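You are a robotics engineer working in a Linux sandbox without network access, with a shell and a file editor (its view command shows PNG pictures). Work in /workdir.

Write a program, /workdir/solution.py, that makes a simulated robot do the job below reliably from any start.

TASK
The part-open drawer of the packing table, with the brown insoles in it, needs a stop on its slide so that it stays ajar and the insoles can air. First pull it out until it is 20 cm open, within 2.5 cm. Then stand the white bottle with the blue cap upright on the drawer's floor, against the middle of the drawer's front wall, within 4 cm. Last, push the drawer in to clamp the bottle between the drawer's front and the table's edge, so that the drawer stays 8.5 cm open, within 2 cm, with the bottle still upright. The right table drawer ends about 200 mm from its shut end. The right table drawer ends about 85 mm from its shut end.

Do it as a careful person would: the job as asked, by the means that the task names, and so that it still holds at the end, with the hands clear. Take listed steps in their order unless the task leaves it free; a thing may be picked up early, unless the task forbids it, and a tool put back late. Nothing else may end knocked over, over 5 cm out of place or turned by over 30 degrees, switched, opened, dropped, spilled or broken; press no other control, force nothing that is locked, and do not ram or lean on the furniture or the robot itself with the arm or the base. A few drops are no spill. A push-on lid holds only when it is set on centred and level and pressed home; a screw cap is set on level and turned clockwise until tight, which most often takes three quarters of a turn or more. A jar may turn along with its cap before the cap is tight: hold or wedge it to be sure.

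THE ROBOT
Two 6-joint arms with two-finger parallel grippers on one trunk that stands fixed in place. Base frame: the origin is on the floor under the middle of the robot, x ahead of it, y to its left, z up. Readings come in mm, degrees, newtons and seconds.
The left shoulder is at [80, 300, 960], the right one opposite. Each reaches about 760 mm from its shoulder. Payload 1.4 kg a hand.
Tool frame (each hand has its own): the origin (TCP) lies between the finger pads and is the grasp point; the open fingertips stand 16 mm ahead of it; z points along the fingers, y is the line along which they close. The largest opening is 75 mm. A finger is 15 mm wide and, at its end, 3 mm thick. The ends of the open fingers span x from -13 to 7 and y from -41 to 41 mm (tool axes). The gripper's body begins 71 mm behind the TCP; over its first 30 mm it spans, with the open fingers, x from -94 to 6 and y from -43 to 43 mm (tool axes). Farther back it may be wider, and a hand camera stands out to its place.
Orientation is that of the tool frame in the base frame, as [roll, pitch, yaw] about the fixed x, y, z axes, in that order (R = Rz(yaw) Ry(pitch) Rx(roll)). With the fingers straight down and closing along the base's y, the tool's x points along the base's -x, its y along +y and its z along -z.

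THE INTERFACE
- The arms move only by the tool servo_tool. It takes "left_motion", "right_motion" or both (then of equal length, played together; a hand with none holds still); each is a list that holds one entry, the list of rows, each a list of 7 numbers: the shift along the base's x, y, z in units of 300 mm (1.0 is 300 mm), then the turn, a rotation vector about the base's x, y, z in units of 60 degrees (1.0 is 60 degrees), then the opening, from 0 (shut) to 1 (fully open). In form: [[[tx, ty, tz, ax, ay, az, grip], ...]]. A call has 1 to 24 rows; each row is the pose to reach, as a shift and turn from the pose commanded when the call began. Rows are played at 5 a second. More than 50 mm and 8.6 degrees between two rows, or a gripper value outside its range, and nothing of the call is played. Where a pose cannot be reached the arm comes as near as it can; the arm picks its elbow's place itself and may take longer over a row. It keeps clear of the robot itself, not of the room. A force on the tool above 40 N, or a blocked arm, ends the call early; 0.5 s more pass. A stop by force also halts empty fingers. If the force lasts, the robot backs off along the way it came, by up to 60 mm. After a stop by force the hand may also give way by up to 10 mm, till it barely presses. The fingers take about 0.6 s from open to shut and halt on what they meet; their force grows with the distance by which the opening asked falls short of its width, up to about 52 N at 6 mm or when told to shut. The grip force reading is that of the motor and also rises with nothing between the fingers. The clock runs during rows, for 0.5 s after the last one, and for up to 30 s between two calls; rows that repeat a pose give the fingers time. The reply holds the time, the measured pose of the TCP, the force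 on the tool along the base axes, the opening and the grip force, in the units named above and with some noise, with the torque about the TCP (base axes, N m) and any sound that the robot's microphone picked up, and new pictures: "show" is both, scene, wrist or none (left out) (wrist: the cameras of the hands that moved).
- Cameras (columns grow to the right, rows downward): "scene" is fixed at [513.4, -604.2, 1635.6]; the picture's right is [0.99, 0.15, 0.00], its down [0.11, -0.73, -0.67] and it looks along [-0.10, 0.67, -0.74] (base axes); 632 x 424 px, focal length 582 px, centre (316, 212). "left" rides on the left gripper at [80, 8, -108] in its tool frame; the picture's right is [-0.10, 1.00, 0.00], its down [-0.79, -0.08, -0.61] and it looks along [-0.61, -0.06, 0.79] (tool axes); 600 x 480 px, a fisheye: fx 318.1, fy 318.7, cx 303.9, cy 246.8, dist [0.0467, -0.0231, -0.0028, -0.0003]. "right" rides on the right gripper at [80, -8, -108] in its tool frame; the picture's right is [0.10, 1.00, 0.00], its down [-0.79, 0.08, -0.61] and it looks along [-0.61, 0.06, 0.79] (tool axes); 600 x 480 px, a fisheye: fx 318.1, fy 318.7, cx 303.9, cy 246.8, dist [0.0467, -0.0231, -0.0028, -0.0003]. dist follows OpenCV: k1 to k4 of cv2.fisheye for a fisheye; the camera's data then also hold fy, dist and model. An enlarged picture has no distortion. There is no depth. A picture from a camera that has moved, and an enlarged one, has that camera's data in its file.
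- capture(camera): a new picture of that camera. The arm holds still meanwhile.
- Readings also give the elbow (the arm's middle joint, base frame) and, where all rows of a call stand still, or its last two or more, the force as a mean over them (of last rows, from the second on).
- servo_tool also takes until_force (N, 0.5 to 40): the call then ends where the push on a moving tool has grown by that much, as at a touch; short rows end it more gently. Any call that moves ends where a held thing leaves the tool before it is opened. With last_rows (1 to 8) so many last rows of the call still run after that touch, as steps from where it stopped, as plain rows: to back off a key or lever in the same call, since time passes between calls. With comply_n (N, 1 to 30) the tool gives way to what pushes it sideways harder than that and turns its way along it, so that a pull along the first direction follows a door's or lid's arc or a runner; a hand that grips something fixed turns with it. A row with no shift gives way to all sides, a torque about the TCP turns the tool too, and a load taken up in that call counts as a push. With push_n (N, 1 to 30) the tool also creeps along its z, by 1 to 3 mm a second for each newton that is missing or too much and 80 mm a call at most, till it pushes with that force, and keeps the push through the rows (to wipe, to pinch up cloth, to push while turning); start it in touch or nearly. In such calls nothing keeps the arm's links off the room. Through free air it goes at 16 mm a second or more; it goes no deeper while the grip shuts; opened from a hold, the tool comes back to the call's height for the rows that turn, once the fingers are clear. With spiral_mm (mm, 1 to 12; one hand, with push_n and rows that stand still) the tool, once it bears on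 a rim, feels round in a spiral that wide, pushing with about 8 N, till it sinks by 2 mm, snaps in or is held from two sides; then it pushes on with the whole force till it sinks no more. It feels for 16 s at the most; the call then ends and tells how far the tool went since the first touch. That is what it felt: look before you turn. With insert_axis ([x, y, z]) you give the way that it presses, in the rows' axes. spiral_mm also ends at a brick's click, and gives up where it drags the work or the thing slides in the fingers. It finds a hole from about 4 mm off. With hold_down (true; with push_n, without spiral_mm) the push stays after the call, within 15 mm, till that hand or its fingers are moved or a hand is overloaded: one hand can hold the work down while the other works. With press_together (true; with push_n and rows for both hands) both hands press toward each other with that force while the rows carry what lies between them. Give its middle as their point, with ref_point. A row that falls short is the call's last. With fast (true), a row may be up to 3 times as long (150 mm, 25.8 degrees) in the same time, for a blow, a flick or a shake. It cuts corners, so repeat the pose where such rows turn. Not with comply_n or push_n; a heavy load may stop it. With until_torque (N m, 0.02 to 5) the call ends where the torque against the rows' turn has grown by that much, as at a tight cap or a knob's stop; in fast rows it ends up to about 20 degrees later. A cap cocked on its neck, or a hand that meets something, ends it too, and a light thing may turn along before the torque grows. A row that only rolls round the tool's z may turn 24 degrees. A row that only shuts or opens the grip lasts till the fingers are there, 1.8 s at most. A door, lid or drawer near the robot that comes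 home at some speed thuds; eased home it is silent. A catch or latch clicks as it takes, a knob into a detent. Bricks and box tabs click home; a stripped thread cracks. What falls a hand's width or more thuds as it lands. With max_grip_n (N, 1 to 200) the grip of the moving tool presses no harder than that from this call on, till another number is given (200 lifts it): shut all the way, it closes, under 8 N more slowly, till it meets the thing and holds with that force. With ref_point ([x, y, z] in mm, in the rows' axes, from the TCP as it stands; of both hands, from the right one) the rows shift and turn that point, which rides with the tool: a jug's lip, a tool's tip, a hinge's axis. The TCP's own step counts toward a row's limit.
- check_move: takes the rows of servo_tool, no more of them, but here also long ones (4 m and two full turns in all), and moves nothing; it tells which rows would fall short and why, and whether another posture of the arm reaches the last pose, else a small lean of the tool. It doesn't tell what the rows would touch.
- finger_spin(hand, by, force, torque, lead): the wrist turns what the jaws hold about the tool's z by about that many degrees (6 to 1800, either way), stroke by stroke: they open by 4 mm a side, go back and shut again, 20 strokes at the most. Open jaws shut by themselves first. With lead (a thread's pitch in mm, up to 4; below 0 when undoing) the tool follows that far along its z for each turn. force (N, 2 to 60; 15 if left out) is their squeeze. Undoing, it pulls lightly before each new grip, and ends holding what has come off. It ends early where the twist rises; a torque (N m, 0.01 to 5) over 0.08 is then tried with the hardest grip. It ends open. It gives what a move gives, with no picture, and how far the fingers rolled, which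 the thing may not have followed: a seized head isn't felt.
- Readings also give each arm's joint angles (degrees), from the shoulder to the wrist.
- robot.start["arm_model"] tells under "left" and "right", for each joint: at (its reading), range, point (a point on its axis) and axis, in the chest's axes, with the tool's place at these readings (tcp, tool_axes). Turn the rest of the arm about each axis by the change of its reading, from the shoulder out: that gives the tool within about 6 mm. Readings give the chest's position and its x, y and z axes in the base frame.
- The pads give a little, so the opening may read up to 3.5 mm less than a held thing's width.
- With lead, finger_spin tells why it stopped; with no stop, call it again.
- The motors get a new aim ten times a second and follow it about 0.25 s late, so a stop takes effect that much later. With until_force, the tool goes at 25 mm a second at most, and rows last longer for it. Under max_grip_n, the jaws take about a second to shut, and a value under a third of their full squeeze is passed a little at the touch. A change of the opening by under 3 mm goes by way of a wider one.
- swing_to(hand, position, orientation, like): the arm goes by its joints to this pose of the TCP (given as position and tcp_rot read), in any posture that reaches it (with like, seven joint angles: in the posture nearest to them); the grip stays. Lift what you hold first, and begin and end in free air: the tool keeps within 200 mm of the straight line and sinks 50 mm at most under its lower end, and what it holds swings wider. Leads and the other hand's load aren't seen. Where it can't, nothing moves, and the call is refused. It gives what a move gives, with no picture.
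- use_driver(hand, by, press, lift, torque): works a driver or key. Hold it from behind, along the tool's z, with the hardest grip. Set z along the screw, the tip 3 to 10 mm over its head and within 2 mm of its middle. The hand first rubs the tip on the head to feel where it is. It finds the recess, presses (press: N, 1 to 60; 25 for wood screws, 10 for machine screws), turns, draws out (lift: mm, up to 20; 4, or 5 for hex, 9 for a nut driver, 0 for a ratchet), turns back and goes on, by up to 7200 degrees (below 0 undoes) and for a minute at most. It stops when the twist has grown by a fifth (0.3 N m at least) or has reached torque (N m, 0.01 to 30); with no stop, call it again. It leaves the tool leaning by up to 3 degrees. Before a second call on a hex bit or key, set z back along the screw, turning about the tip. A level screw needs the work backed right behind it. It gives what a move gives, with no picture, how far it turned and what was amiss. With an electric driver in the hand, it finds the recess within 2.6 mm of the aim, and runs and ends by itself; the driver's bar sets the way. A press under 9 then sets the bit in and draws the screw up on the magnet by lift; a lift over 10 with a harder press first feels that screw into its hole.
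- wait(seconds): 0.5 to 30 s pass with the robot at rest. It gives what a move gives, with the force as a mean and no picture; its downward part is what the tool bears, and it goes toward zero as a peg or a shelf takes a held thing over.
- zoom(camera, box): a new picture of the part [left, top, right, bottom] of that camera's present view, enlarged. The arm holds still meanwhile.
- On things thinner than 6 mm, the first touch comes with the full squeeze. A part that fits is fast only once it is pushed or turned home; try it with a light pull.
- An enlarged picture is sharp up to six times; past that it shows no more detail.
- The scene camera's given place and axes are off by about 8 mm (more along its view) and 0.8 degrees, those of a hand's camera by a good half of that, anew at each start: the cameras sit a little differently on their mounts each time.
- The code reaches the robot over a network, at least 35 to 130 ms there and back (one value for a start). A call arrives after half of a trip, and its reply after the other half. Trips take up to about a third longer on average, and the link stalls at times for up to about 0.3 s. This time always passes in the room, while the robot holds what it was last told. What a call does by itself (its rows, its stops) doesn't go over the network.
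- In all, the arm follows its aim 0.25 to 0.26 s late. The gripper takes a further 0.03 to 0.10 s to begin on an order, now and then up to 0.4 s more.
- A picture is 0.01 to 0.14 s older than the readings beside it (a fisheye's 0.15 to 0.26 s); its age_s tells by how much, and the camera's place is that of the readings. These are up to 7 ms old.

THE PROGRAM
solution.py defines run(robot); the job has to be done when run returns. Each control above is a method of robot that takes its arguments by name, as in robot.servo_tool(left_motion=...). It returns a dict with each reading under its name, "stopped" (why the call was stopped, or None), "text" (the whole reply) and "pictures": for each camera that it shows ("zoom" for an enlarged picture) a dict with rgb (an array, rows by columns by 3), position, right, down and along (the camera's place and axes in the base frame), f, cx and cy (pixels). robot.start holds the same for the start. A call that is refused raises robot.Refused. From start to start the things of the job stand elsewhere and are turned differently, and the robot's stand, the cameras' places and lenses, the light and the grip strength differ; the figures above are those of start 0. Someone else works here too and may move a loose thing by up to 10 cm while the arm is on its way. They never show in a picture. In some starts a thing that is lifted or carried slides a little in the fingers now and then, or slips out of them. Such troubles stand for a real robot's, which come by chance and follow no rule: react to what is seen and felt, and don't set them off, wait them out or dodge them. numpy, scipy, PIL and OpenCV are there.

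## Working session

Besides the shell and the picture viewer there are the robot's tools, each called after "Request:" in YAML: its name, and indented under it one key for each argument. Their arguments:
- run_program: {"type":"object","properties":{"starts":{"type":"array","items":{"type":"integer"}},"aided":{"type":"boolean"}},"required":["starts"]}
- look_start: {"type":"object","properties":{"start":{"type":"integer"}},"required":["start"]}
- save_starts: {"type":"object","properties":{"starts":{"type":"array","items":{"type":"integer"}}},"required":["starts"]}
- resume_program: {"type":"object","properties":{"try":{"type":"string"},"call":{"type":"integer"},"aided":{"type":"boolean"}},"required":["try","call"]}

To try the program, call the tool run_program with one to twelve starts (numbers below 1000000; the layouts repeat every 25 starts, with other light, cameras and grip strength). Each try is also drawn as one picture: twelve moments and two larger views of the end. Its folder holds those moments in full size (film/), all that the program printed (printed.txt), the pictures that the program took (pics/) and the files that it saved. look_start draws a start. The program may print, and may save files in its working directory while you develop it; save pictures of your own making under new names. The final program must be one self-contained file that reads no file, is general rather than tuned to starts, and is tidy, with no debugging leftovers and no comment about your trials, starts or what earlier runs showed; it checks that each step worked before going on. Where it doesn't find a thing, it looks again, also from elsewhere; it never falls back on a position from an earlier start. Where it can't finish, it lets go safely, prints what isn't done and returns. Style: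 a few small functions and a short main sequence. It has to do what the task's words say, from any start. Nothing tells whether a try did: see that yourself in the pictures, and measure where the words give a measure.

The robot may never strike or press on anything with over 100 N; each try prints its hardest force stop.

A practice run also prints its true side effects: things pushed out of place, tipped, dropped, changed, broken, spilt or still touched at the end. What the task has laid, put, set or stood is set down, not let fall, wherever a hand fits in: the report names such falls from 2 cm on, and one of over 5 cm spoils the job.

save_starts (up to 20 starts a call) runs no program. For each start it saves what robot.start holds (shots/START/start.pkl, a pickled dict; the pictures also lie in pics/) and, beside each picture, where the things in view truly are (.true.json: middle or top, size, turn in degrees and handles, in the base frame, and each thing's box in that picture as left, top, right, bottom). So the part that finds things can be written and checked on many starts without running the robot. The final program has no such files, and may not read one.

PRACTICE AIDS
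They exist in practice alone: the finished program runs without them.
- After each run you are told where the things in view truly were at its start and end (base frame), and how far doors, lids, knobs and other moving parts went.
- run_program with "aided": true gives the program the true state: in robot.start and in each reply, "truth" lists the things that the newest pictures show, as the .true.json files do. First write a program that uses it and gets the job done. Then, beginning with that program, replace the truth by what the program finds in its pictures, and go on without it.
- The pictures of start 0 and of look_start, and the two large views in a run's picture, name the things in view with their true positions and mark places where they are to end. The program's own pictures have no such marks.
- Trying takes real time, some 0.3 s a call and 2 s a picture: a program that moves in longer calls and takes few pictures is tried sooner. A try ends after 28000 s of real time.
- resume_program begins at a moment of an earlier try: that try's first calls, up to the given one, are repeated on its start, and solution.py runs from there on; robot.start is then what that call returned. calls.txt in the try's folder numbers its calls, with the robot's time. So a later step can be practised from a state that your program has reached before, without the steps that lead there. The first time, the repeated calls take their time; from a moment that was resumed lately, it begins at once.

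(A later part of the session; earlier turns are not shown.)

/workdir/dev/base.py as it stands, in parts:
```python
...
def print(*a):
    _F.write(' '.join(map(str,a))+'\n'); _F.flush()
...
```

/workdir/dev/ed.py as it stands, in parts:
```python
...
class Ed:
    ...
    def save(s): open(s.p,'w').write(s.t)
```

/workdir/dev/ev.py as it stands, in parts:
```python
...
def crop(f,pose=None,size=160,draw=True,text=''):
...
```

Request:
run_program:
  starts: [30000,31101,32202,33303,34404,35505,36606,37707,38808,39909,41010,42111]

```text
start 30000: the program ran to its end; ended at 130 s after 79 calls; force stops 0; side effects: none; picture: runs/040_start30000/film.png
truly, at the start (base frame, mm): right table drawer middle [609.0, 30.0, 732.0], slid to 140.0 (shut 0.0, open 340.0); sole wash bottle middle [639.0, -18.0, 919.0], turned -101.0 degrees; right insole middle [645.0, 149.0, 709.0], turned -92.0 degrees; right insole middle [651.0, 151.0, 706.0], turned -89.0 degrees; lid middle [639.0, -18.0, 993.0], turned -101.0 degrees; emergency stop button middle [679.0, -572.0, 929.0], slid to 0.0 (shut 0.0, open 8.0); red stop button middle [679.0, -638.0, 912.0], slid to -0.0 (shut 0.0, open 4.0)
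truly, at the end (base frame, mm): right table drawer middle [664.0, 30.0, 732.0], slid to 84.7 (shut 0.0, open 340.0); sole wash bottle middle [570.0, 39.0, 783.0], turned -86.0 degrees; lid middle [570.0, 39.0, 858.0], turned -86.0 degrees; right insole middle [700.0, 149.0, 709.0], turned -92.0 degrees; right insole middle [707.0, 151.0, 706.0], turned -89.0 degrees; emergency stop button middle [679.0, -572.0, 929.0], slid to 0.0 (shut 0.0, open 8.0); red stop button middle [679.0, -638.0, 912.0], slid to -0.0 (shut 0.0, open 4.0)
truly, parts that move: right table drawer slides from 0 (shut) to 340 (open) mm: 140 at the start, 84.7 to 202 on the way, 84.7 at the end; emergency stop button slides from 0 (shut) to 8 (open) mm: 0 at the start, 0 to 0 on the way, 0 at the end; red stop button slides from 0 (shut) to 4 (open) mm: -0 at the start, -0 to -0 on the way, -0 at the end; detector power button slides from 0 (shut) to 3 (open) mm: -0 at the start, -0 to -0 on the way, -0 at the end

start 31101: the program ran to its end; ended at 127 s after 80 calls; force stops 0; side effects: none; picture: runs/040_start31101/film.png
truly, at the start (base frame, mm): right table drawer middle [609.0, -20.0, 732.0], slid to 140.0 (shut 0.0, open 340.0); sole wash bottle middle [638.0, -59.0, 919.0], turned -13.0 degrees; inside of the right drawer top [683.0, -20.0, 704.0], turned -90.0 degrees; lid middle [638.0, -59.0, 993.0], turned -13.0 degrees; right insole middle [645.0, 99.0, 709.0], turned -92.0 degrees; right insole middle [651.0, 101.0, 706.0], turned -89.0 degrees; emergency stop button middle [679.0, -622.0, 929.0], slid to 0.0 (shut 0.0, open 8.0); left insole middle [752.0, -129.0, 706.0], turned -90.0 degrees
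truly, at the end (base frame, mm): right table drawer middle [664.0, -20.0, 732.0], slid to 84.4 (shut 0.0, open 340.0); sole wash bottle middle [571.0, -12.0, 784.0], turned -1.0 degrees; inside of the right drawer top [739.0, -20.0, 704.0], turned -90.0 degrees; lid middle [568.0, -12.0, 858.0], turned -1.0 degrees; right insole middle [700.0, 99.0, 709.0], turned -92.0 degrees; right insole middle [707.0, 101.0, 706.0], turned -89.0 degrees; emergency stop button middle [679.0, -622.0, 929.0], slid to 0.0 (shut 0.0, open 8.0)
truly, parts that move: right table drawer slides from 0 (shut) to 340 (open) mm: 140 at the start, 84.4 to 201.6 on the way, 84.4 at the end; emergency stop button slides from 0 (shut) to 8 (open) mm: 0 at the start, 0 to 0 on the way, 0 at the end; detector power button slides from 0 (shut) to 3 (open) mm: -0 at the start, -0 to -0 on the way, -0 at the end; small right shoe strap turns from 0 (shut) to 47 (open) degrees: 22 at the start, 22 to 22 on the way, 22 at the end; small right shoe strap root turns from 0 (shut) to 33 (open) degrees: 8 at the start, 8 to 8 on the way, 8 at the end

start 32202: the program ran to its end; ended at 130 s after 75 calls; force stops 0; side effects: none; picture: runs/040_start32202/film.png
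truly, at the start (base frame, mm): right table drawer middle [609.0, 80.0, 732.0], slid to 140.0 (shut 0.0, open 340.0); sole wash bottle middle [661.0, 36.0, 919.0], turned 149.0 degrees; right insole middle [645.0, 199.0, 709.0], turned -92.0 degrees; right insole middle [651.0, 201.0, 706.0], turned -89.0 degrees; emergency stop button middle [679.0, -522.0, 929.0], slid to 0.0 (shut 0.0, open 8.0); lid middle [661.0, 36.0, 993.0], turned 149.0 degrees; red stop button middle [679.0, -588.0, 912.0], slid to -0.0 (shut 0.0, open 4.0); green start button middle [679.0, -636.0, 912.0], slid to -0.0 (shut 0.0, open 4.0)
truly, at the end (base frame, mm): right table drawer middle [664.0, 80.0, 732.0], slid to 84.6 (shut 0.0, open 340.0); sole wash bottle middle [570.0, 76.0, 783.0], turned 146.0 degrees; lid middle [570.0, 76.0, 858.0], turned 146.0 degrees; emergency stop button middle [679.0, -522.0, 929.0], slid to 0.0 (shut 0.0, open 8.0); right insole middle [700.0, 199.0, 709.0], turned -92.0 degrees; right insole middle [707.0, 201.0, 706.0], turned -89.0 degrees; red stop button middle [679.0, -588.0, 912.0], slid to -0.0 (shut 0.0, open 4.0); green start button middle [679.0, -636.0, 912.0], slid to -0.0 (shut 0.0, open 4.0)
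truly, parts that move: right table drawer slides from 0 (shut) to 340 (open) mm: 140 at the start, 84.5 to 199 on the way, 84.6 at the end; emergency stop button slides from 0 (shut) to 8 (open) mm: 0 at the start, 0 to 0 on the way, 0 at the end; red stop button slides from 0 (shut) to 4 (open) mm: -0 at the start, -0 to -0 on the way, -0 at the end; green start button slides from 0 (shut) to 4 (open) mm: -0 at the start, -0 to -0 on the way, -0 at the end; detector power button slides from 0 (shut) to 3 (open) mm: -0 at the start, -0 to -0 on the way, -0 at the end; small right shoe strap turns from 0 (shut) to 47 (open) degrees: 22 at the start, 22 to 22 on the way, 22 at the end; small right shoe tongue turns from 0 (shut) to -55 (open) degrees: -50 at the start, -50 to -50 on the way, -50 at the end; small right shoe strap middle turns from 0 (shut) to 43 (open) degrees: 17.9 at the start, 17.9 to 17.9 on the way, 17.9 at the end

start 33303: the program ran to its end; ended at 213 s after 129 calls; force stops 0; side effects: none; picture: runs/040_start33303/film.png
truly, at the start (base frame, mm): right table drawer middle [659.0, 80.0, 732.0], slid to 140.0 (shut 0.0, open 340.0); sole wash bottle middle [701.0, 23.0, 919.0], turned -157.0 degrees; inside of the right drawer top [733.0, 80.0, 704.0], turned -90.0 degrees; right insole middle [695.0, 199.0, 709.0], turned -92.0 degrees; right insole middle [701.0, 201.0, 706.0], turned -89.0 degrees; emergency stop button middle [729.0, -522.0, 929.0], slid to 0.0 (shut 0.0, open 8.0); lid middle [701.0, 23.0, 993.0], turned -157.0 degrees; red stop button middle [729.0, -588.0, 912.0], slid to -0.0 (shut 0.0, open 4.0)
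truly, at the end (base frame, mm): right table drawer middle [714.0, 80.0, 732.0], slid to 84.5 (shut 0.0, open 340.0); sole wash bottle middle [620.0, 80.0, 783.0], turned -155.0 degrees; lid middle [620.0, 80.0, 858.0], turned -155.0 degrees; emergency stop button middle [729.0, -522.0, 929.0], slid to 0.0 (shut 0.0, open 8.0); right insole middle [750.0, 199.0, 709.0], turned -92.0 degrees; right insole middle [757.0, 201.0, 706.0], turned -89.0 degrees; red stop button middle [729.0, -588.0, 912.0], slid to -0.0 (shut 0.0, open 4.0)
truly, parts that move: right table drawer slides from 0 (shut) to 340 (open) mm: 140 at the start, 84.5 to 194.7 on the way, 84.5 at the end; emergency stop button slides from 0 (shut) to 8 (open) mm: 0 at the start, 0 to 0 on the way, 0 at the end; red stop button slides from 0 (shut) to 4 (open) mm: -0 at the start, -0 to -0 on the way, -0 at the end; detector power button slides from 0 (shut) to 3 (open) mm: -0 at the start, -0 to -0 on the way, -0 at the end; small right shoe strap turns from 0 (shut) to 47 (open) degrees: 22 at the start, 22 to 22 on the way, 22 at the end; small right shoe tongue turns from 0 (shut) to -55 (open) degrees: -50 at the start, -50 to -50 on the way, -50 at the end; small right shoe strap middle turns from 0 (shut) to 43 (open) degrees: 17.9 at the start, 17.9 to 17.9 on the way, 17.9 at the end; small right shoe strap root turns from 0 (shut) to 33 (open) degrees: 8 at the start, 8 to 8 on the way, 8 at the end

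start 34404: the program ran to its end; ended at 130 s after 82 calls; force stops 0; side effects: none; picture: runs/040_start34404/film.png
truly, at the start (base frame, mm): right table drawer middle [609.0, 30.0, 732.0], slid to 140.0 (shut 0.0, open 340.0); sole wash bottle middle [661.0, -30.0, 919.0], turned -100.0 degrees; right insole middle [645.0, 149.0, 709.0], turned -92.0 degrees; right insole middle [651.0, 151.0, 706.0], turned -89.0 degrees; lid middle [661.0, -30.0, 993.0], turned -100.0 degrees; emergency stop button middle [679.0, -572.0, 929.0], slid to 0.0 (shut 0.0, open 8.0); red stop button middle [679.0, -638.0, 912.0], slid to -0.0 (shut 0.0, open 4.0)
truly, at the end (base frame, mm): right table drawer middle [664.0, 30.0, 732.0], slid to 84.5 (shut 0.0, open 340.0); sole wash bottle middle [570.0, 58.0, 783.0], turned -65.0 degrees; lid middle [570.0, 58.0, 858.0], turned -65.0 degrees; right insole middle [700.0, 149.0, 709.0], turned -92.0 degrees; right insole middle [707.0, 151.0, 706.0], turned -89.0 degrees; emergency stop button middle [679.0, -572.0, 929.0], slid to 0.0 (shut 0.0, open 8.0); red stop button middle [679.0, -638.0, 912.0], slid to -0.0 (shut 0.0, open 4.0)
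truly, parts that move: right table drawer slides from 0 (shut) to 340 (open) mm: 140 at the start, 84.5 to 197.7 on the way, 84.5 at the end; emergency stop button slides from 0 (shut) to 8 (open) mm: 0 at the start, 0 to 0 on the way, 0 at the end; red stop button slides from 0 (shut) to 4 (open) mm: -0 at the start, -0 to -0 on the way, -0 at the end; detector power button slides from 0 (shut) to 3 (open) mm: -0 at the start, -0 to -0 on the way, -0 at the end; small right shoe strap turns from 0 (shut) to 47 (open) degrees: 22 at the start, 22 to 22 on the way, 22 at the end; small right shoe strap root turns from 0 (shut) to 33 (open) degrees: 8 at the start, 8 to 8 on the way, 8 at the end

start 35505: the program ran to its end; ended at 134 s after 84 calls; force stops 0; side effects: none; picture: runs/040_start35505/film.png
truly, at the start (base frame, mm): right table drawer middle [659.0, 30.0, 732.0], slid to 140.0 (shut 0.0, open 340.0); sole wash bottle middle [694.0, 12.0, 919.0], turned -102.0 degrees; inside of the right drawer top [733.0, 30.0, 704.0], turned -90.0 degrees; right insole middle [695.0, 149.0, 709.0], turned -92.0 degrees; right insole middle [701.0, 151.0, 706.0], turned -89.0 degrees; lid middle [694.0, 12.0, 993.0], turned -102.0 degrees; emergency stop button middle [729.0, -572.0, 929.0], slid to 0.0 (shut 0.0, open 8.0)
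truly, at the end (base frame, mm): right table drawer middle [714.0, 30.0, 732.0], slid to 84.7 (shut 0.0, open 340.0); sole wash bottle middle [620.0, 30.0, 783.0], turned -92.0 degrees; lid middle [620.0, 30.0, 858.0], turned -92.0 degrees; right insole middle [750.0, 149.0, 709.0], turned -92.0 degrees; emergency stop button middle [729.0, -572.0, 929.0], slid to 0.0 (shut 0.0, open 8.0); right insole middle [757.0, 151.0, 706.0], turned -89.0 degrees
truly, parts that move: right table drawer slides from 0 (shut) to 340 (open) mm: 140 at the start, 84.6 to 195 on the way, 84.7 at the end; emergency stop button slides from 0 (shut) to 8 (open) mm: 0 at the start, 0 to 0 on the way, 0 at the end; detector power button slides from 0 (shut) to 3 (open) mm: -0 at the start, -0 to -0 on the way, -0 at the end; small right shoe strap turns from 0 (shut) to 47 (open) degrees: 22 at the start, 22 to 22 on the way, 22 at the end; small right shoe tongue turns from 0 (shut) to -55 (open) degrees: -50 at the start, -50 to -50 on the way, -50 at the end; small right shoe strap middle turns from 0 (shut) to 43 (open) degrees: 17.9 at the start, 17.9 to 17.9 on the way, 17.9 at the end; small right shoe strap root turns from 0 (shut) to 33 (open) degrees: 8 at the start, 8 to 8 on the way, 8 at the end

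start 36606: the program ran to its end; ended at 126 s after 78 calls; force stops 0; side effects: none; picture: runs/040_start36606/film.png
truly, at the start (base frame, mm): right table drawer middle [609.0, 30.0, 732.0], slid to 140.0 (shut 0.0, open 340.0); sole wash bottle middle [666.0, -31.0, 919.0], turned 71.0 degrees; right insole middle [645.0, 149.0, 709.0], turned -92.0 degrees; right insole middle [651.0, 151.0, 706.0], turned -89.0 degrees; emergency stop button middle [679.0, -572.0, 929.0], slid to 0.0 (shut 0.0, open 8.0); lid middle [666.0, -31.0, 993.0], turned 71.0 degrees; red stop button middle [679.0, -638.0, 912.0], slid to -0.0 (shut 0.0, open 4.0)
truly, at the end (base frame, mm): right table drawer middle [664.0, 30.0, 732.0], slid to 84.8 (shut 0.0, open 340.0); sole wash bottle middle [570.0, 37.0, 783.0], turned 88.0 degrees; inside of the right drawer top [738.0, 30.0, 704.0], turned -90.0 degrees; lid middle [570.0, 37.0, 858.0], turned 88.0 degrees; right insole middle [700.0, 149.0, 709.0], turned -92.0 degrees; emergency stop button middle [679.0, -572.0, 929.0], slid to 0.0 (shut 0.0, open 8.0); right insole middle [707.0, 151.0, 706.0], turned -89.0 degrees; red stop button middle [679.0, -638.0, 912.0], slid to -0.0 (shut 0.0, open 4.0)
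truly, parts that move: right table drawer slides from 0 (shut) to 340 (open) mm: 140 at the start, 84.7 to 201.5 on the way, 84.8 at the end; emergency stop button slides from 0 (shut) to 8 (open) mm: 0 at the start, 0 to 0 on the way, 0 at the end; red stop button slides from 0 (shut) to 4 (open) mm: -0 at the start, -0 to -0 on the way, -0 at the end; detector power button slides from 0 (shut) to 3 (open) mm: -0 at the start, -0 to -0 on the way, -0 at the end; small right shoe strap turns from 0 (shut) to 47 (open) degrees: 22 at the start, 22 to 22 on the way, 22 at the end; small right shoe strap middle turns from 0 (shut) to 43 (open) degrees: 17.9 at the start, 17.9 to 17.9 on the way, 17.9 at the end; small right shoe tongue turns from 0 (shut) to -55 (open) degrees: -50 at the start, -50 to -50 on the way, -50 at the end; small right shoe strap root turns from 0 (shut) to 33 (open) degrees: 8 at the start, 8 to 8 on the way, 8 at the end

start 37707: the program ran to its end; ended at 169 s after 100 calls; force stops 0; side effects: none; picture: runs/040_start37707/film.png
truly, at the start (base frame, mm): right table drawer middle [659.0, 80.0, 732.0], slid to 140.0 (shut 0.0, open 340.0); sole wash bottle middle [692.0, 19.0, 919.0], turned 125.0 degrees; inside of the right drawer top [733.0, 80.0, 704.0], turned -90.0 degrees; right insole middle [695.0, 199.0, 709.0], turned -92.0 degrees; right insole middle [701.0, 201.0, 706.0], turned -89.0 degrees; emergency stop button middle [729.0, -522.0, 929.0], slid to 0.0 (shut 0.0, open 8.0); lid middle [692.0, 19.0, 993.0], turned 125.0 degrees; red stop button middle [729.0, -588.0, 912.0], slid to -0.0 (shut 0.0, open 4.0)
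truly, at the end (base frame, mm): right table drawer middle [715.0, 80.0, 732.0], slid to 84.0 (shut 0.0, open 340.0); sole wash bottle middle [621.0, 72.0, 783.0], turned 128.0 degrees; lid middle [619.0, 72.0, 858.0], turned 128.0 degrees; emergency stop button middle [729.0, -522.0, 929.0], slid to 0.0 (shut 0.0, open 8.0); right insole middle [751.0, 199.0, 709.0], turned -92.0 degrees; right insole middle [757.0, 201.0, 706.0], turned -89.0 degrees; red stop button middle [729.0, -588.0, 912.0], slid to -0.0 (shut 0.0, open 4.0)
truly, parts that move: right table drawer slides from 0 (shut) to 340 (open) mm: 140 at the start, 84 to 199.8 on the way, 84 at the end; emergency stop button slides from 0 (shut) to 8 (open) mm: 0 at the start, 0 to 0 on the way, 0 at the end; red stop button slides from 0 (shut) to 4 (open) mm: -0 at the start, -0 to -0 on the way, -0 at the end; detector power button slides from 0 (shut) to 3 (open) mm: -0 at the start, -0 to -0 on the way, -0 at the end; small right shoe strap turns from 0 (shut) to 47 (open) degrees: 22 at the start, 22 to 22 on the way, 22 at the end; small right shoe strap middle turns from 0 (shut) to 43 (open) degrees: 17.9 at the start, 17.9 to 17.9 on the way, 17.9 at the end; small right shoe tongue turns from 0 (shut) to -55 (open) degrees: -50 at the start, -50 to -50 on the way, -50 at the end; small right shoe strap root turns from 0 (shut) to 33 (open) degrees: 8 at the start, 8 to 8 on the way, 8 at the end

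start 38808: the program ran to its end; ended at 175 s after 105 calls; force stops 0; side effects: none; picture: runs/040_start38808/film.png
truly, at the start (base frame, mm): right table drawer middle [659.0, 30.0, 732.0], slid to 140.0 (shut 0.0, open 340.0); sole wash bottle middle [717.0, -8.0, 919.0], turned -168.0 degrees; right insole middle [695.0, 149.0, 709.0], turned -92.0 degrees; right insole middle [701.0, 151.0, 706.0], turned -89.0 degrees; emergency stop button middle [729.0, -572.0, 929.0], slid to 0.0 (shut 0.0, open 8.0); lid middle [717.0, -8.0, 993.0], turned -168.0 degrees
truly, at the end (base frame, mm): right table drawer middle [715.0, 30.0, 732.0], slid to 84.3 (shut 0.0, open 340.0); sole wash bottle middle [620.0, 36.0, 783.0], turned -172.0 degrees; lid middle [620.0, 36.0, 858.0], turned -172.0 degrees; right insole middle [751.0, 149.0, 709.0], turned -92.0 degrees; emergency stop button middle [729.0, -572.0, 929.0], slid to 0.0 (shut 0.0, open 8.0); right insole middle [757.0, 151.0, 706.0], turned -89.0 degrees
truly, parts that move: right table drawer slides from 0 (shut) to 340 (open) mm: 140 at the start, 84.2 to 200 on the way, 84.3 at the end; emergency stop button slides from 0 (shut) to 8 (open) mm: 0 at the start, 0 to 0 on the way, 0 at the end; detector power button slides from 0 (shut) to 3 (open) mm: -0 at the start, -0 to -0 on the way, -0 at the end; small right shoe tongue turns from 0 (shut) to -55 (open) degrees: -50 at the start, -50 to -50 on the way, -50 at the end

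start 39909: the program ran to its end; ended at 126 s after 75 calls; force stops 0; side effects: none; picture: runs/040_start39909/film.png
truly, at the start (base frame, mm): right table drawer middle [609.0, 30.0, 732.0], slid to 140.0 (shut 0.0, open 340.0); sole wash bottle middle [659.0, -21.0, 919.0], turned 68.0 degrees; inside of the right drawer top [683.0, 30.0, 704.0], turned -90.0 degrees; right insole middle [645.0, 149.0, 709.0], turned -92.0 degrees; right insole middle [651.0, 151.0, 706.0], turned -89.0 degrees; emergency stop button middle [679.0, -572.0, 929.0], slid to 0.0 (shut 0.0, open 8.0); lid middle [659.0, -21.0, 993.0], turned 68.0 degrees; red stop button middle [679.0, -638.0, 912.0], slid to -0.0 (shut 0.0, open 4.0)
truly, at the end (base frame, mm): right table drawer middle [666.0, 30.0, 732.0], slid to 82.8 (shut 0.0, open 340.0); sole wash bottle middle [571.0, 35.0, 783.0], turned 75.0 degrees; inside of the right drawer top [740.0, 30.0, 704.0], turned -90.0 degrees; lid middle [571.0, 35.0, 858.0], turned 75.0 degrees; right insole middle [702.0, 149.0, 709.0], turned -92.0 degrees; right insole middle [709.0, 151.0, 706.0], turned -89.0 degrees; emergency stop button middle [679.0, -572.0, 929.0], slid to 0.0 (shut 0.0, open 8.0); red stop button middle [679.0, -638.0, 912.0], slid to -0.0 (shut 0.0, open 4.0)
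truly, parts that move: right table drawer slides from 0 (shut) to 340 (open) mm: 140 at the start, 82.8 to 200 on the way, 82.8 at the end; emergency stop button slides from 0 (shut) to 8 (open) mm: 0 at the start, 0 to 0 on the way, 0 at the end; red stop button slides from 0 (shut) to 4 (open) mm: -0 at the start, -0 to -0 on the way, -0 at the end; detector power button slides from 0 (shut) to 3 (open) mm: -0 at the start, -0 to -0 on the way, -0 at the end; small right shoe strap turns from 0 (shut) to 47 (open) degrees: 22 at the start, 22 to 22 on the way, 22 at the end; small right shoe strap middle turns from 0 (shut) to 43 (open) degrees: 17.9 at the start, 17.9 to 17.9 on the way, 17.9 at the end; small right shoe strap root turns from 0 (shut) to 33 (open) degrees: 8 at the start, 8 to 8 on the way, 8 at the end

start 41010: the program ran to its end; ended at 123 s after 75 calls; force stops 0; side effects: none; picture: runs/040_start41010/film.png
truly, at the start (base frame, mm): right table drawer middle [609.0, 80.0, 732.0], slid to 140.0 (shut 0.0, open 340.0); sole wash bottle middle [647.0, 13.0, 919.0], turned 84.0 degrees; inside of the right drawer top [683.0, 80.0, 704.0], turned -90.0 degrees; right insole middle [645.0, 199.0, 709.0], turned -92.0 degrees; right insole middle [651.0, 201.0, 706.0], turned -89.0 degrees; emergency stop button middle [679.0, -522.0, 929.0], slid to 0.0 (shut 0.0, open 8.0); lid middle [647.0, 13.0, 993.0], turned 83.0 degrees; red stop button middle [679.0, -588.0, 912.0], slid to -0.0 (shut 0.0, open 4.0); green start button middle [679.0, -636.0, 912.0], slid to -0.0 (shut 0.0, open 4.0)
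truly, at the end (base frame, mm): right table drawer middle [665.0, 80.0, 732.0], slid to 83.6 (shut 0.0, open 340.0); sole wash bottle middle [571.0, 75.0, 783.0], turned 79.0 degrees; lid middle [570.0, 76.0, 858.0], turned 79.0 degrees; emergency stop button middle [679.0, -522.0, 929.0], slid to 0.0 (shut 0.0, open 8.0); right insole middle [701.0, 199.0, 709.0], turned -92.0 degrees; right insole middle [708.0, 201.0, 706.0], turned -89.0 degrees; red stop button middle [679.0, -588.0, 912.0], slid to -0.0 (shut 0.0, open 4.0); green start button middle [679.0, -636.0, 912.0], slid to -0.0 (shut 0.0, open 4.0)
truly, parts that move: right table drawer slides from 0 (shut) to 340 (open) mm: 140 at the start, 83.6 to 201.4 on the way, 83.6 at the end; emergency stop button slides from 0 (shut) to 8 (open) mm: 0 at the start, 0 to 0 on the way, 0 at the end; red stop button slides from 0 (shut) to 4 (open) mm: -0 at the start, -0 to -0 on the way, -0 at the end; green start button slides from 0 (shut) to 4 (open) mm: -0 at the start, -0 to -0 on the way, -0 at the end; small right shoe strap turns from 0 (shut) to 47 (open) degrees: 22 at the start, 22 to 22 on the way, 22 at the end; detector power button slides from 0 (shut) to 3 (open) mm: -0 at the start, -0 to -0 on the way, -0 at the end; small right shoe strap middle turns from 0 (shut) to 43 (open) degrees: 17.9 at the start, 17.9 to 17.9 on the way, 17.9 at the end; small right shoe tongue turns from 0 (shut) to -55 (open) degrees: -50 at the start, -50 to -50 on the way, -50 at the end

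start 42111: the program ran to its end; ended at 125 s after 74 calls; force stops 0; side effects: none; picture: runs/040_start42111/film.png
truly, at the start (base frame, mm): right table drawer middle [609.0, 30.0, 732.0], slid to 140.0 (shut 0.0, open 340.0); sole wash bottle middle [645.0, -5.0, 919.0], turned -13.0 degrees; right insole middle [645.0, 149.0, 709.0], turned -92.0 degrees; right insole middle [651.0, 151.0, 706.0], turned -89.0 degrees; emergency stop button middle [679.0, -572.0, 929.0], slid to 0.0 (shut 0.0, open 8.0); lid middle [645.0, -5.0, 993.0], turned -14.0 degrees; red stop button middle [679.0, -638.0, 912.0], slid to -0.0 (shut 0.0, open 4.0)
truly, at the end (base frame, mm): right table drawer middle [665.0, 30.0, 732.0], slid to 83.7 (shut 0.0, open 340.0); sole wash bottle middle [571.0, 30.0, 783.0], turned -12.0 degrees; lid middle [571.0, 30.0, 858.0], turned -12.0 degrees; right insole middle [701.0, 149.0, 709.0], turned -92.0 degrees; right insole middle [708.0, 151.0, 706.0], turned -89.0 degrees; emergency stop button middle [679.0, -572.0, 929.0], slid to 0.0 (shut 0.0, open 8.0); red stop button middle [679.0, -638.0, 912.0], slid to -0.0 (shut 0.0, open 4.0)
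truly, parts that move: right table drawer slides from 0 (shut) to 340 (open) mm: 140 at the start, 83.7 to 196.5 on the way, 83.7 at the end; emergency stop button slides from 0 (shut) to 8 (open) mm: 0 at the start, 0 to 0 on the way, 0 at the end; red stop button slides from 0 (shut) to 4 (open) mm: -0 at the start, -0 to -0 on the way, -0 at the end; detector power button slides from 0 (shut) to 3 (open) mm: -0 at the start, -0 to -0 on the way, -0 at the end
```

```bash
cd /workdir && cmp solution.py keep/clean4.py && echo same && cmp solution.py runs/040_start30000/solution.py && echo same_as_run; for d in runs/040_*; do echo "$d printed: $(wc -c < $d/printed.txt) ; lost: $(grep -c -i 'left the tool' $d/calls.txt)"; done; ls runs/040_start33303 runs/040_start33303/film; cut -c1-170 runs/040_start33303/calls.txt | head -12
```

```text
same
same_as_run
runs/040_start30000 printed: 0 ; lost: 0
runs/040_start31101 printed: 0 ; lost: 0
runs/040_start32202 printed: 0 ; lost: 0
runs/040_start33303 printed: 0 ; lost: 0
runs/040_start34404 printed: 0 ; lost: 0
runs/040_start35505 printed: 0 ; lost: 0
runs/040_start36606 printed: 0 ; lost: 0
runs/040_start37707 printed: 0 ; lost: 0
runs/040_start38808 printed: 0 ; lost: 0
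runs/040_start39909 printed: 0 ; lost: 0
runs/040_start41010 printed: 0 ; lost: 0
runs/040_start42111 printed: 0 ; lost: 0
runs/040_start33303:
calls.txt
film
film.png
pics
printed.txt
solution.py

runs/040_start33303/film:
00_0s.png
01_13s.png
02_29s.png
03_48s.png
04_68s.png
05_79s.png
06_98s.png
07_112s.png
08_130s.png
09_167s.png
10_200s.png
11_213s.png
1 0.1 s capture
2 2.1 s capture
3 3.2 s capture
4 7.8 s servo_tool
5 9.0 s servo_tool
6 10.0 s servo_tool
7 10.1 s capture
8 13.1 s servo_tool
9 14.9 s servo_tool
10 16.9 s servo_tool
11 18.3 s servo_tool
12 19.3 s servo_tool
```

View /workdir/runs/040_start33303/film.png

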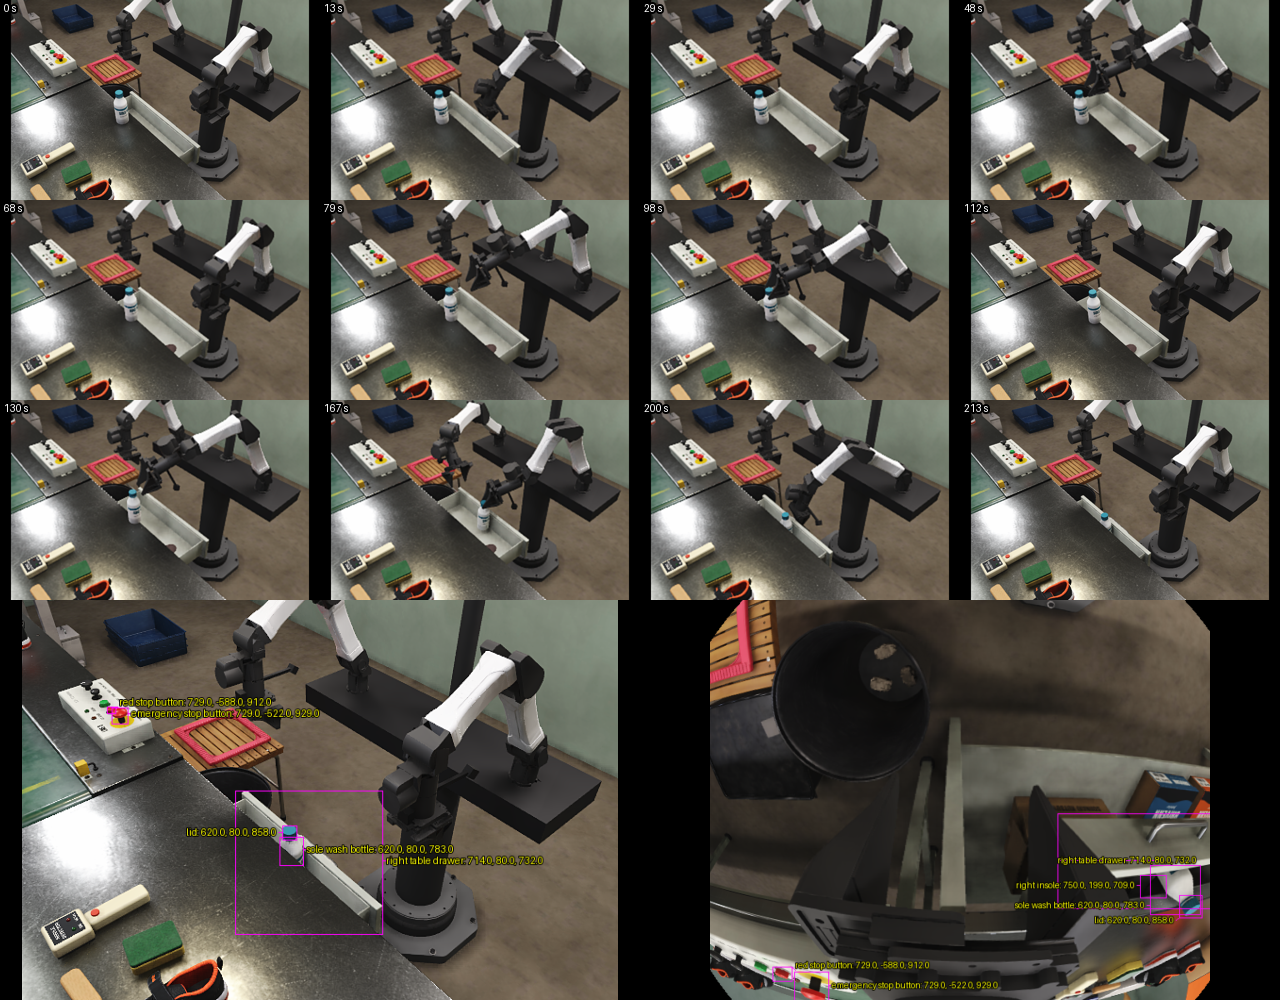

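View /workdir/runs/040_start37707/film.png

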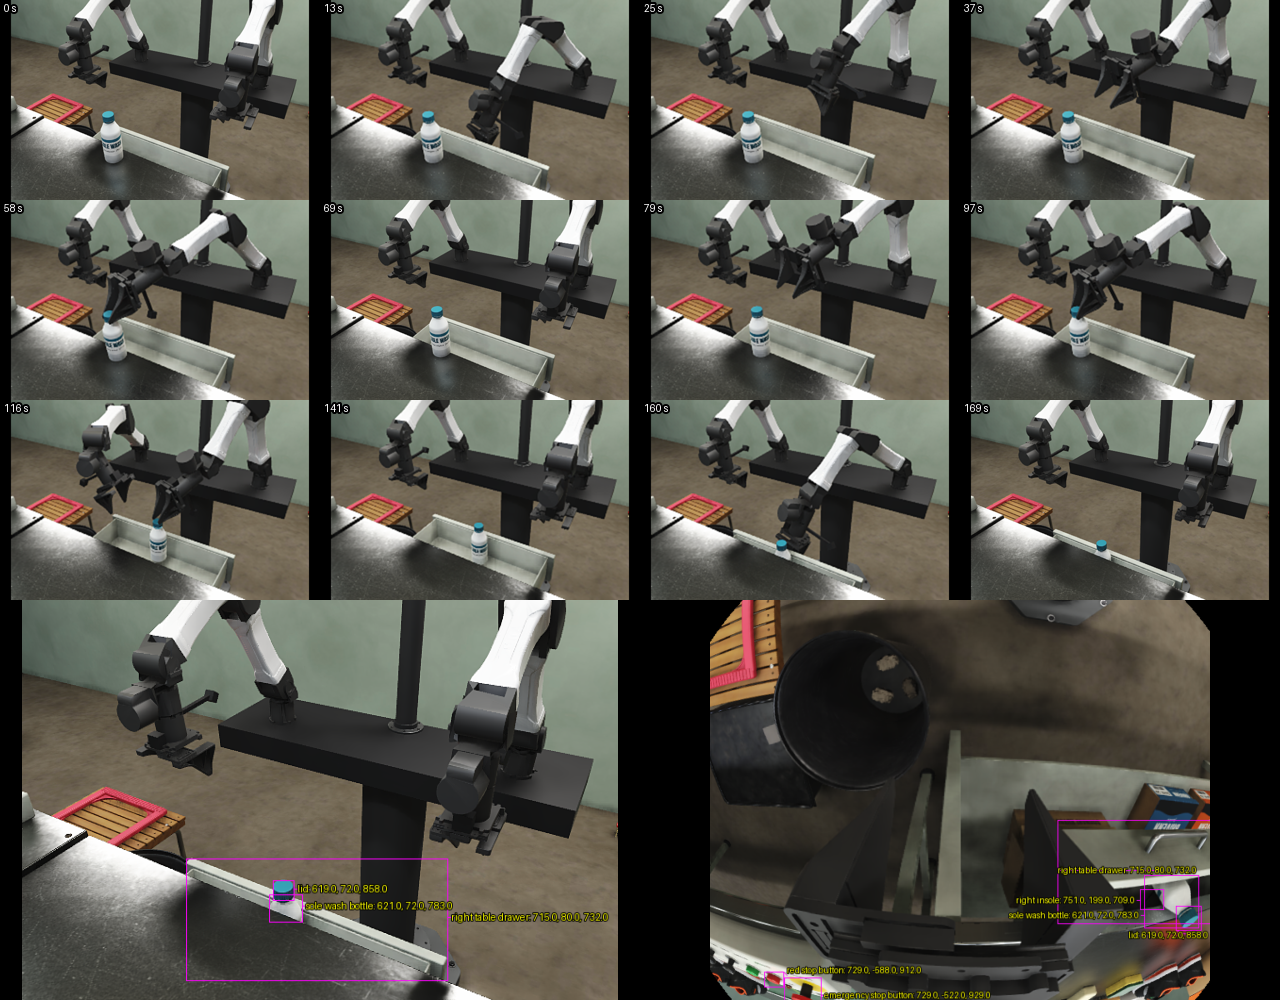

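View /workdir/runs/040_start38808/film.png

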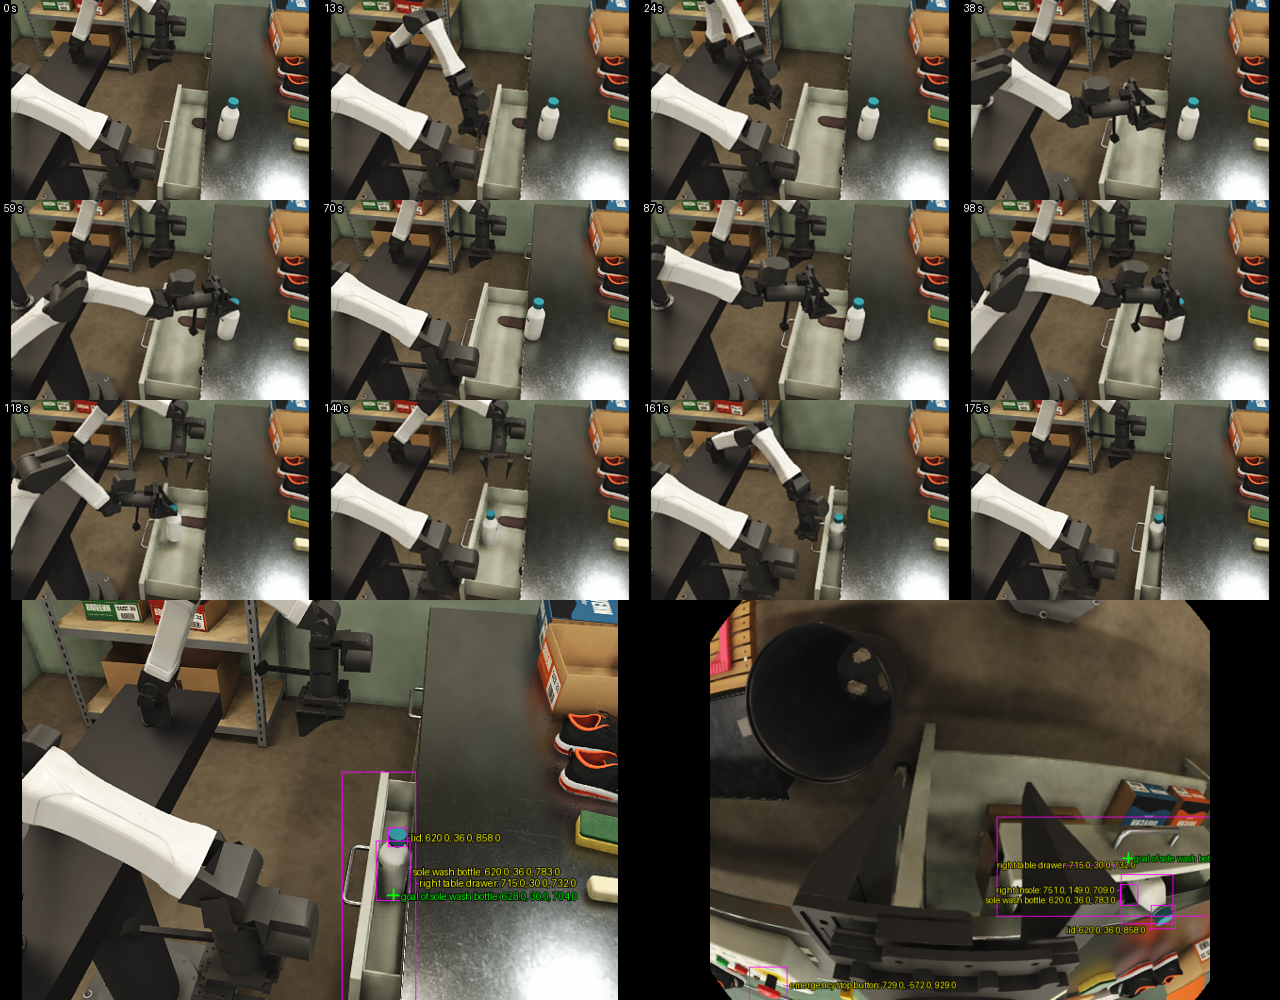

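View /workdir/runs/040_start34404/film.png

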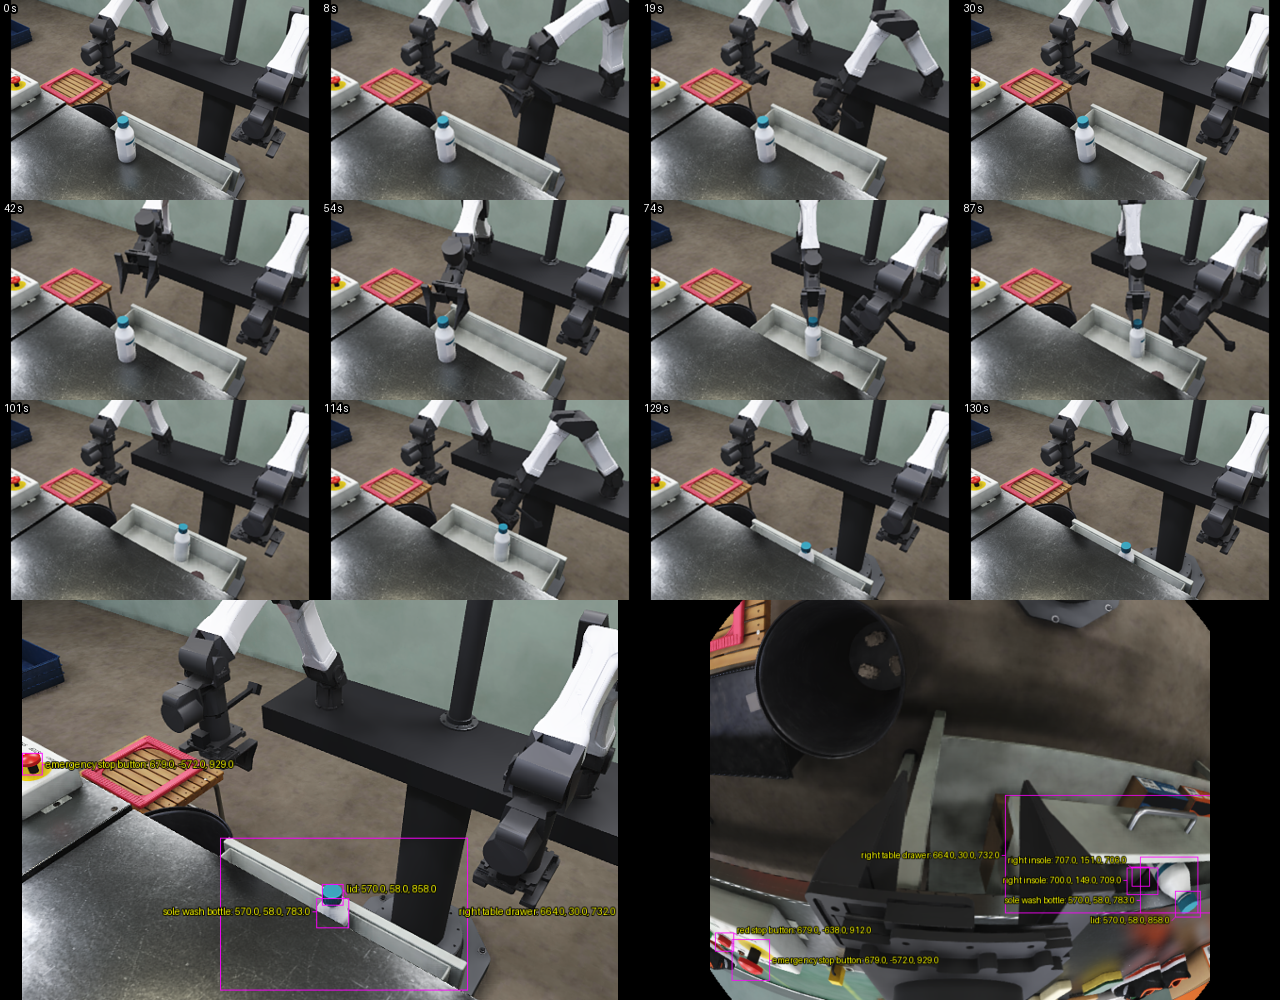

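```bash
cd /workdir && for s in 33303 37707 38808; do echo "== $s"; awk '{printf "%s:%s%s ", $1, $2, ($4=="capture"?"C":"")}' runs/040_start$s/calls.txt | cut -c1-1100; echo; ls runs/040_start$s/pics | grep png | tr '\n' ' '; echo; done; cat dev/f2.py; cat runs/040_start33303/pics/$(ls runs/040_start33303/pics | grep json | sed -n 9p) | head -c 600
```

```text
== 33303
1:0.1C 2:2.1C 3:3.2C 4:7.8 5:9.0 6:10.0 7:10.1C 8:13.1 9:14.9 10:16.9 11:18.3 12:19.3 13:21.2 14:22.9 15:23.8 16:23.9C 17:26.1 18:29.5 19:30.5 20:30.5C 21:37.1 22:37.2C 23:43.1 24:44.1 25:44.2C 26:47.1 27:48.1 28:48.2C 29:51.2 30:52.1 31:52.2C 32:54.8 33:56.9 34:58.2 35:59.4 36:61.7 37:63.6 38:65.3 39:68.5 40:69.5 41:69.5C 42:71.1C 43:72.3C 44:73.4C 45:79.4 46:80.3 47:80.4C 48:84.5 49:84.6C 50:87.6 51:88.6 52:88.7C 53:91.7 54:92.7 55:92.8C 56:95.6 57:96.6 58:97.6 59:99.6 60:100.9 61:102.0 62:104.0 63:106.0 64:107.5 65:110.7 66:111.7 67:111.8C 68:113.7C 69:114.8C 70:115.6C 71:121.4 72:122.4 73:122.5C 74:126.2 75:127.3 76:127.3C 77:130.4 78:130.4C 79:133.5 80:133.7C 81:136.2 82:137.2 83:138.2 84:139.3 85:141.3 86:142.5 87:143.7 88:145.3 89:147.5 90:148.5 91:149.9 92:153.3 93:154.3 94:154.4C 95:158.5 96:158.6C 97:161.3 98:162.3 99:162.4C 100:165.5 101:166.9 102:168.3 103:169.5 104:170.5 105:171.5 106:173.3 107:175.0 108:177.9 109:178.9 110:179.0C 111:185.2 112:186.2 113:189.6 114:190.7 115:191.7 116:191.8C 117:195.0 118:196.7 119:200.1 120:201.3 121:202.3 122:204.1 123:205.7 124:206.7 1

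000_left.png 000_right.png 000_scene.png 001_scene.png 002_right.png 003_left.png 008_left.png 020_left.png 025_scene.png 028_left.png 032_left.png 036_left.png 039_left.png 052_scene.png 053_right.png 054_left.png 055_scene.png 059_left.png 062_left.png 065_left.png 069_left.png 084_scene.png 085_right.png 086_left.png 087_scene.png 091_left.png 094_left.png 097_left.png 099_left.png 115_right.png 118_right.png 121_right.png 134_right.png 141_left.png 151_left.png 156_scene.png 
== 37707
1:0.1C 2:2.0C 3:3.2C 4:7.7 5:8.9 6:9.9 7:10.1C 8:13.1 9:14.1 10:15.8 11:18.0 12:19.2 13:20.2 14:22.0 15:23.6 16:24.6 17:24.7C 18:26.7 19:30.1 20:31.1 21:31.2C 22:37.2 23:38.2 24:38.3C 25:45.0 26:46.0 27:46.1C 28:48.9 29:49.0C 30:51.9 31:52.0C 32:54.6 33:56.6 34:57.9 35:59.1 36:61.1 37:63.5 38:65.1 39:68.3 40:69.3 41:69.4C 42:71.3C 43:72.4C 44:73.3C 45:78.9 46:79.0C 47:84.8 48:84.9C 49:87.9 50:88.9 51:88.9C 52:91.7 53:92.7 54:92.8C 55:95.4 56:97.4 57:98.8 58:100.5 59:102.1 60:104.1 61:105.1 62:106.7 63:110.0 64:111.1 65:111.1C 66:115.2 67:116.2 68:116.3C 69:119.2 70:119.3C 71:122.3 72:123.7 73:125.0 74:126.2 75:127.2 76:128.2 77:130.0 78:131.6 79:134.6 80:135.6 81:135.7C 82:141.4 83:142.4 84:145.8 85:147.0 86:148.0 87:148.1C 88:151.0 89:152.8 90:156.2 91:157.4 92:158.4 93:160.2 94:161.8 95:162.7 96:162.8C 97:164.8 98:168.2 99:169.2 100:169.3C 

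000_left.png 000_right.png 000_scene.png 001_scene.png 002_right.png 003_left.png 008_left.png 021_left.png 026_scene.png 030_left.png 034_left.png 036_left.png 039_left.png 052_scene.png 053_right.png 054_left.png 055_scene.png 058_left.png 061_left.png 064_left.png 068_left.png 082_right.png 086_right.png 088_right.png 101_right.png 108_left.png 119_left.png 124_scene.png 
== 38808
1:0.1C 2:2.1C 3:3.3C 4:7.8 5:9.0 6:10.0 7:10.1C 8:13.1 9:14.1 10:16.1 11:18.3 12:19.5 13:20.5 14:22.3 15:23.9 16:24.9 17:25.0C 18:26.9 19:30.3 20:31.3 21:31.4C 22:37.7 23:38.7 24:38.8C 25:46.5 26:47.5 27:47.5C 28:50.4 29:50.5C 30:53.4 31:53.4C 32:56.0 33:57.0 34:59.0 35:60.2 36:61.4 37:63.6 38:65.6 39:67.0 40:70.4 41:70.4C 42:72.4C 43:73.2C 44:74.1C 45:80.1 46:81.1 47:81.2C 48:86.6 49:87.5 50:87.8C 51:90.6 52:91.6 53:91.7C 54:94.5 55:95.5 56:95.6C 57:98.2 58:99.2 59:101.2 60:102.5 61:103.7 62:105.5 63:106.5 64:108.4 65:109.4 66:110.8 67:114.2 68:114.3C 69:118.3 70:119.3 71:119.5C 72:122.5 73:122.6C 74:125.4 75:126.3 76:127.7 77:128.9 78:129.9 79:130.9 80:131.9 81:132.9 82:134.7 83:136.3 84:139.4 85:140.4 86:140.5C 87:146.4 88:147.4 89:150.8 90:152.0 91:153.0 92:153.1C 93:156.1 94:157.9 95:161.3 96:162.5 97:163.5 98:165.3 99:166.9 100:167.9 101:168.0C 102:170.0 103:173.3 104:174.3 105:174.6C 

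000_left.png 000_right.png 000_scene.png 001_scene.png 002_right.png 003_left.png 008_left.png 021_left.png 026_scene.png 030_right.png 034_right.png 036_right.png 039_right.png 051_scene.png 052_right.png 053_left.png 054_scene.png 058_right.png 062_right.png 066_right.png 069_right.png 084_left.png 088_left.png 090_left.png 106_left.png 113_left.png 123_left.png 128_scene.png 
import sys; sys.path[:0]=['src','dev']
from fits import *
ims=[]
for a in sys.argv[1:]:
    run,ns=a.split(':'); F={(str(f['n'])+('d' if f['fn']=='fit_drawer' else '')):f for f in records(run)}
    ims+=[cv2.resize(picture(F[n]),(420,330),interpolation=cv2.INTER_AREA) for n in ns.split(',')]
save(ims,3)
{"position": [1136.6, 802.6, 1695.6], "right": [-0.7797, 0.6262, 0.0], "down": [0.4056, 0.505, -0.7619], "along": [-0.4771, -0.594, -0.6477], "f": 582.5, "cx": 316.0, "cy": 212.0, "age_s": 0.098}
```

```bash
cd /workdir && python - <<'E'
from PIL import Image
import glob
rows=[]
for s,idx in (('33303',[3,4,6,7]),('37707',[3,4,5,7]),('38808',[3,4,5,7])):
    f=sorted(glob.glob(f'runs/040_start{s}/film/*.png'))
    rows.append([Image.open(f[i]).convert('RGB') for i in idx]); print(s,[f[i][-10:] for i in idx], rows[-1][0].size)
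box={0:(120,110,400,340),1:(110,120,390,350),2:(300,100,580,330)}
W=Image.new('RGB',(4*336,3*276))
for r,row in enumerate(rows):
    for c,im in enumerate(row):
        k=im.size[0]/632
        W.paste(im.crop(tuple(int(v*k) for v in box[r])).resize((336,276)),(c*336,r*276))
W.save('pics/slips040.png')
E
```

```text
33303 ['03_48s.png', '04_68s.png', '06_98s.png', '7_112s.png'] (640, 400)
37707 ['03_37s.png', '04_58s.png', '05_69s.png', '07_97s.png'] (640, 400)
38808 ['03_38s.png', '04_59s.png', '05_70s.png', '07_98s.png'] (640, 400)
```

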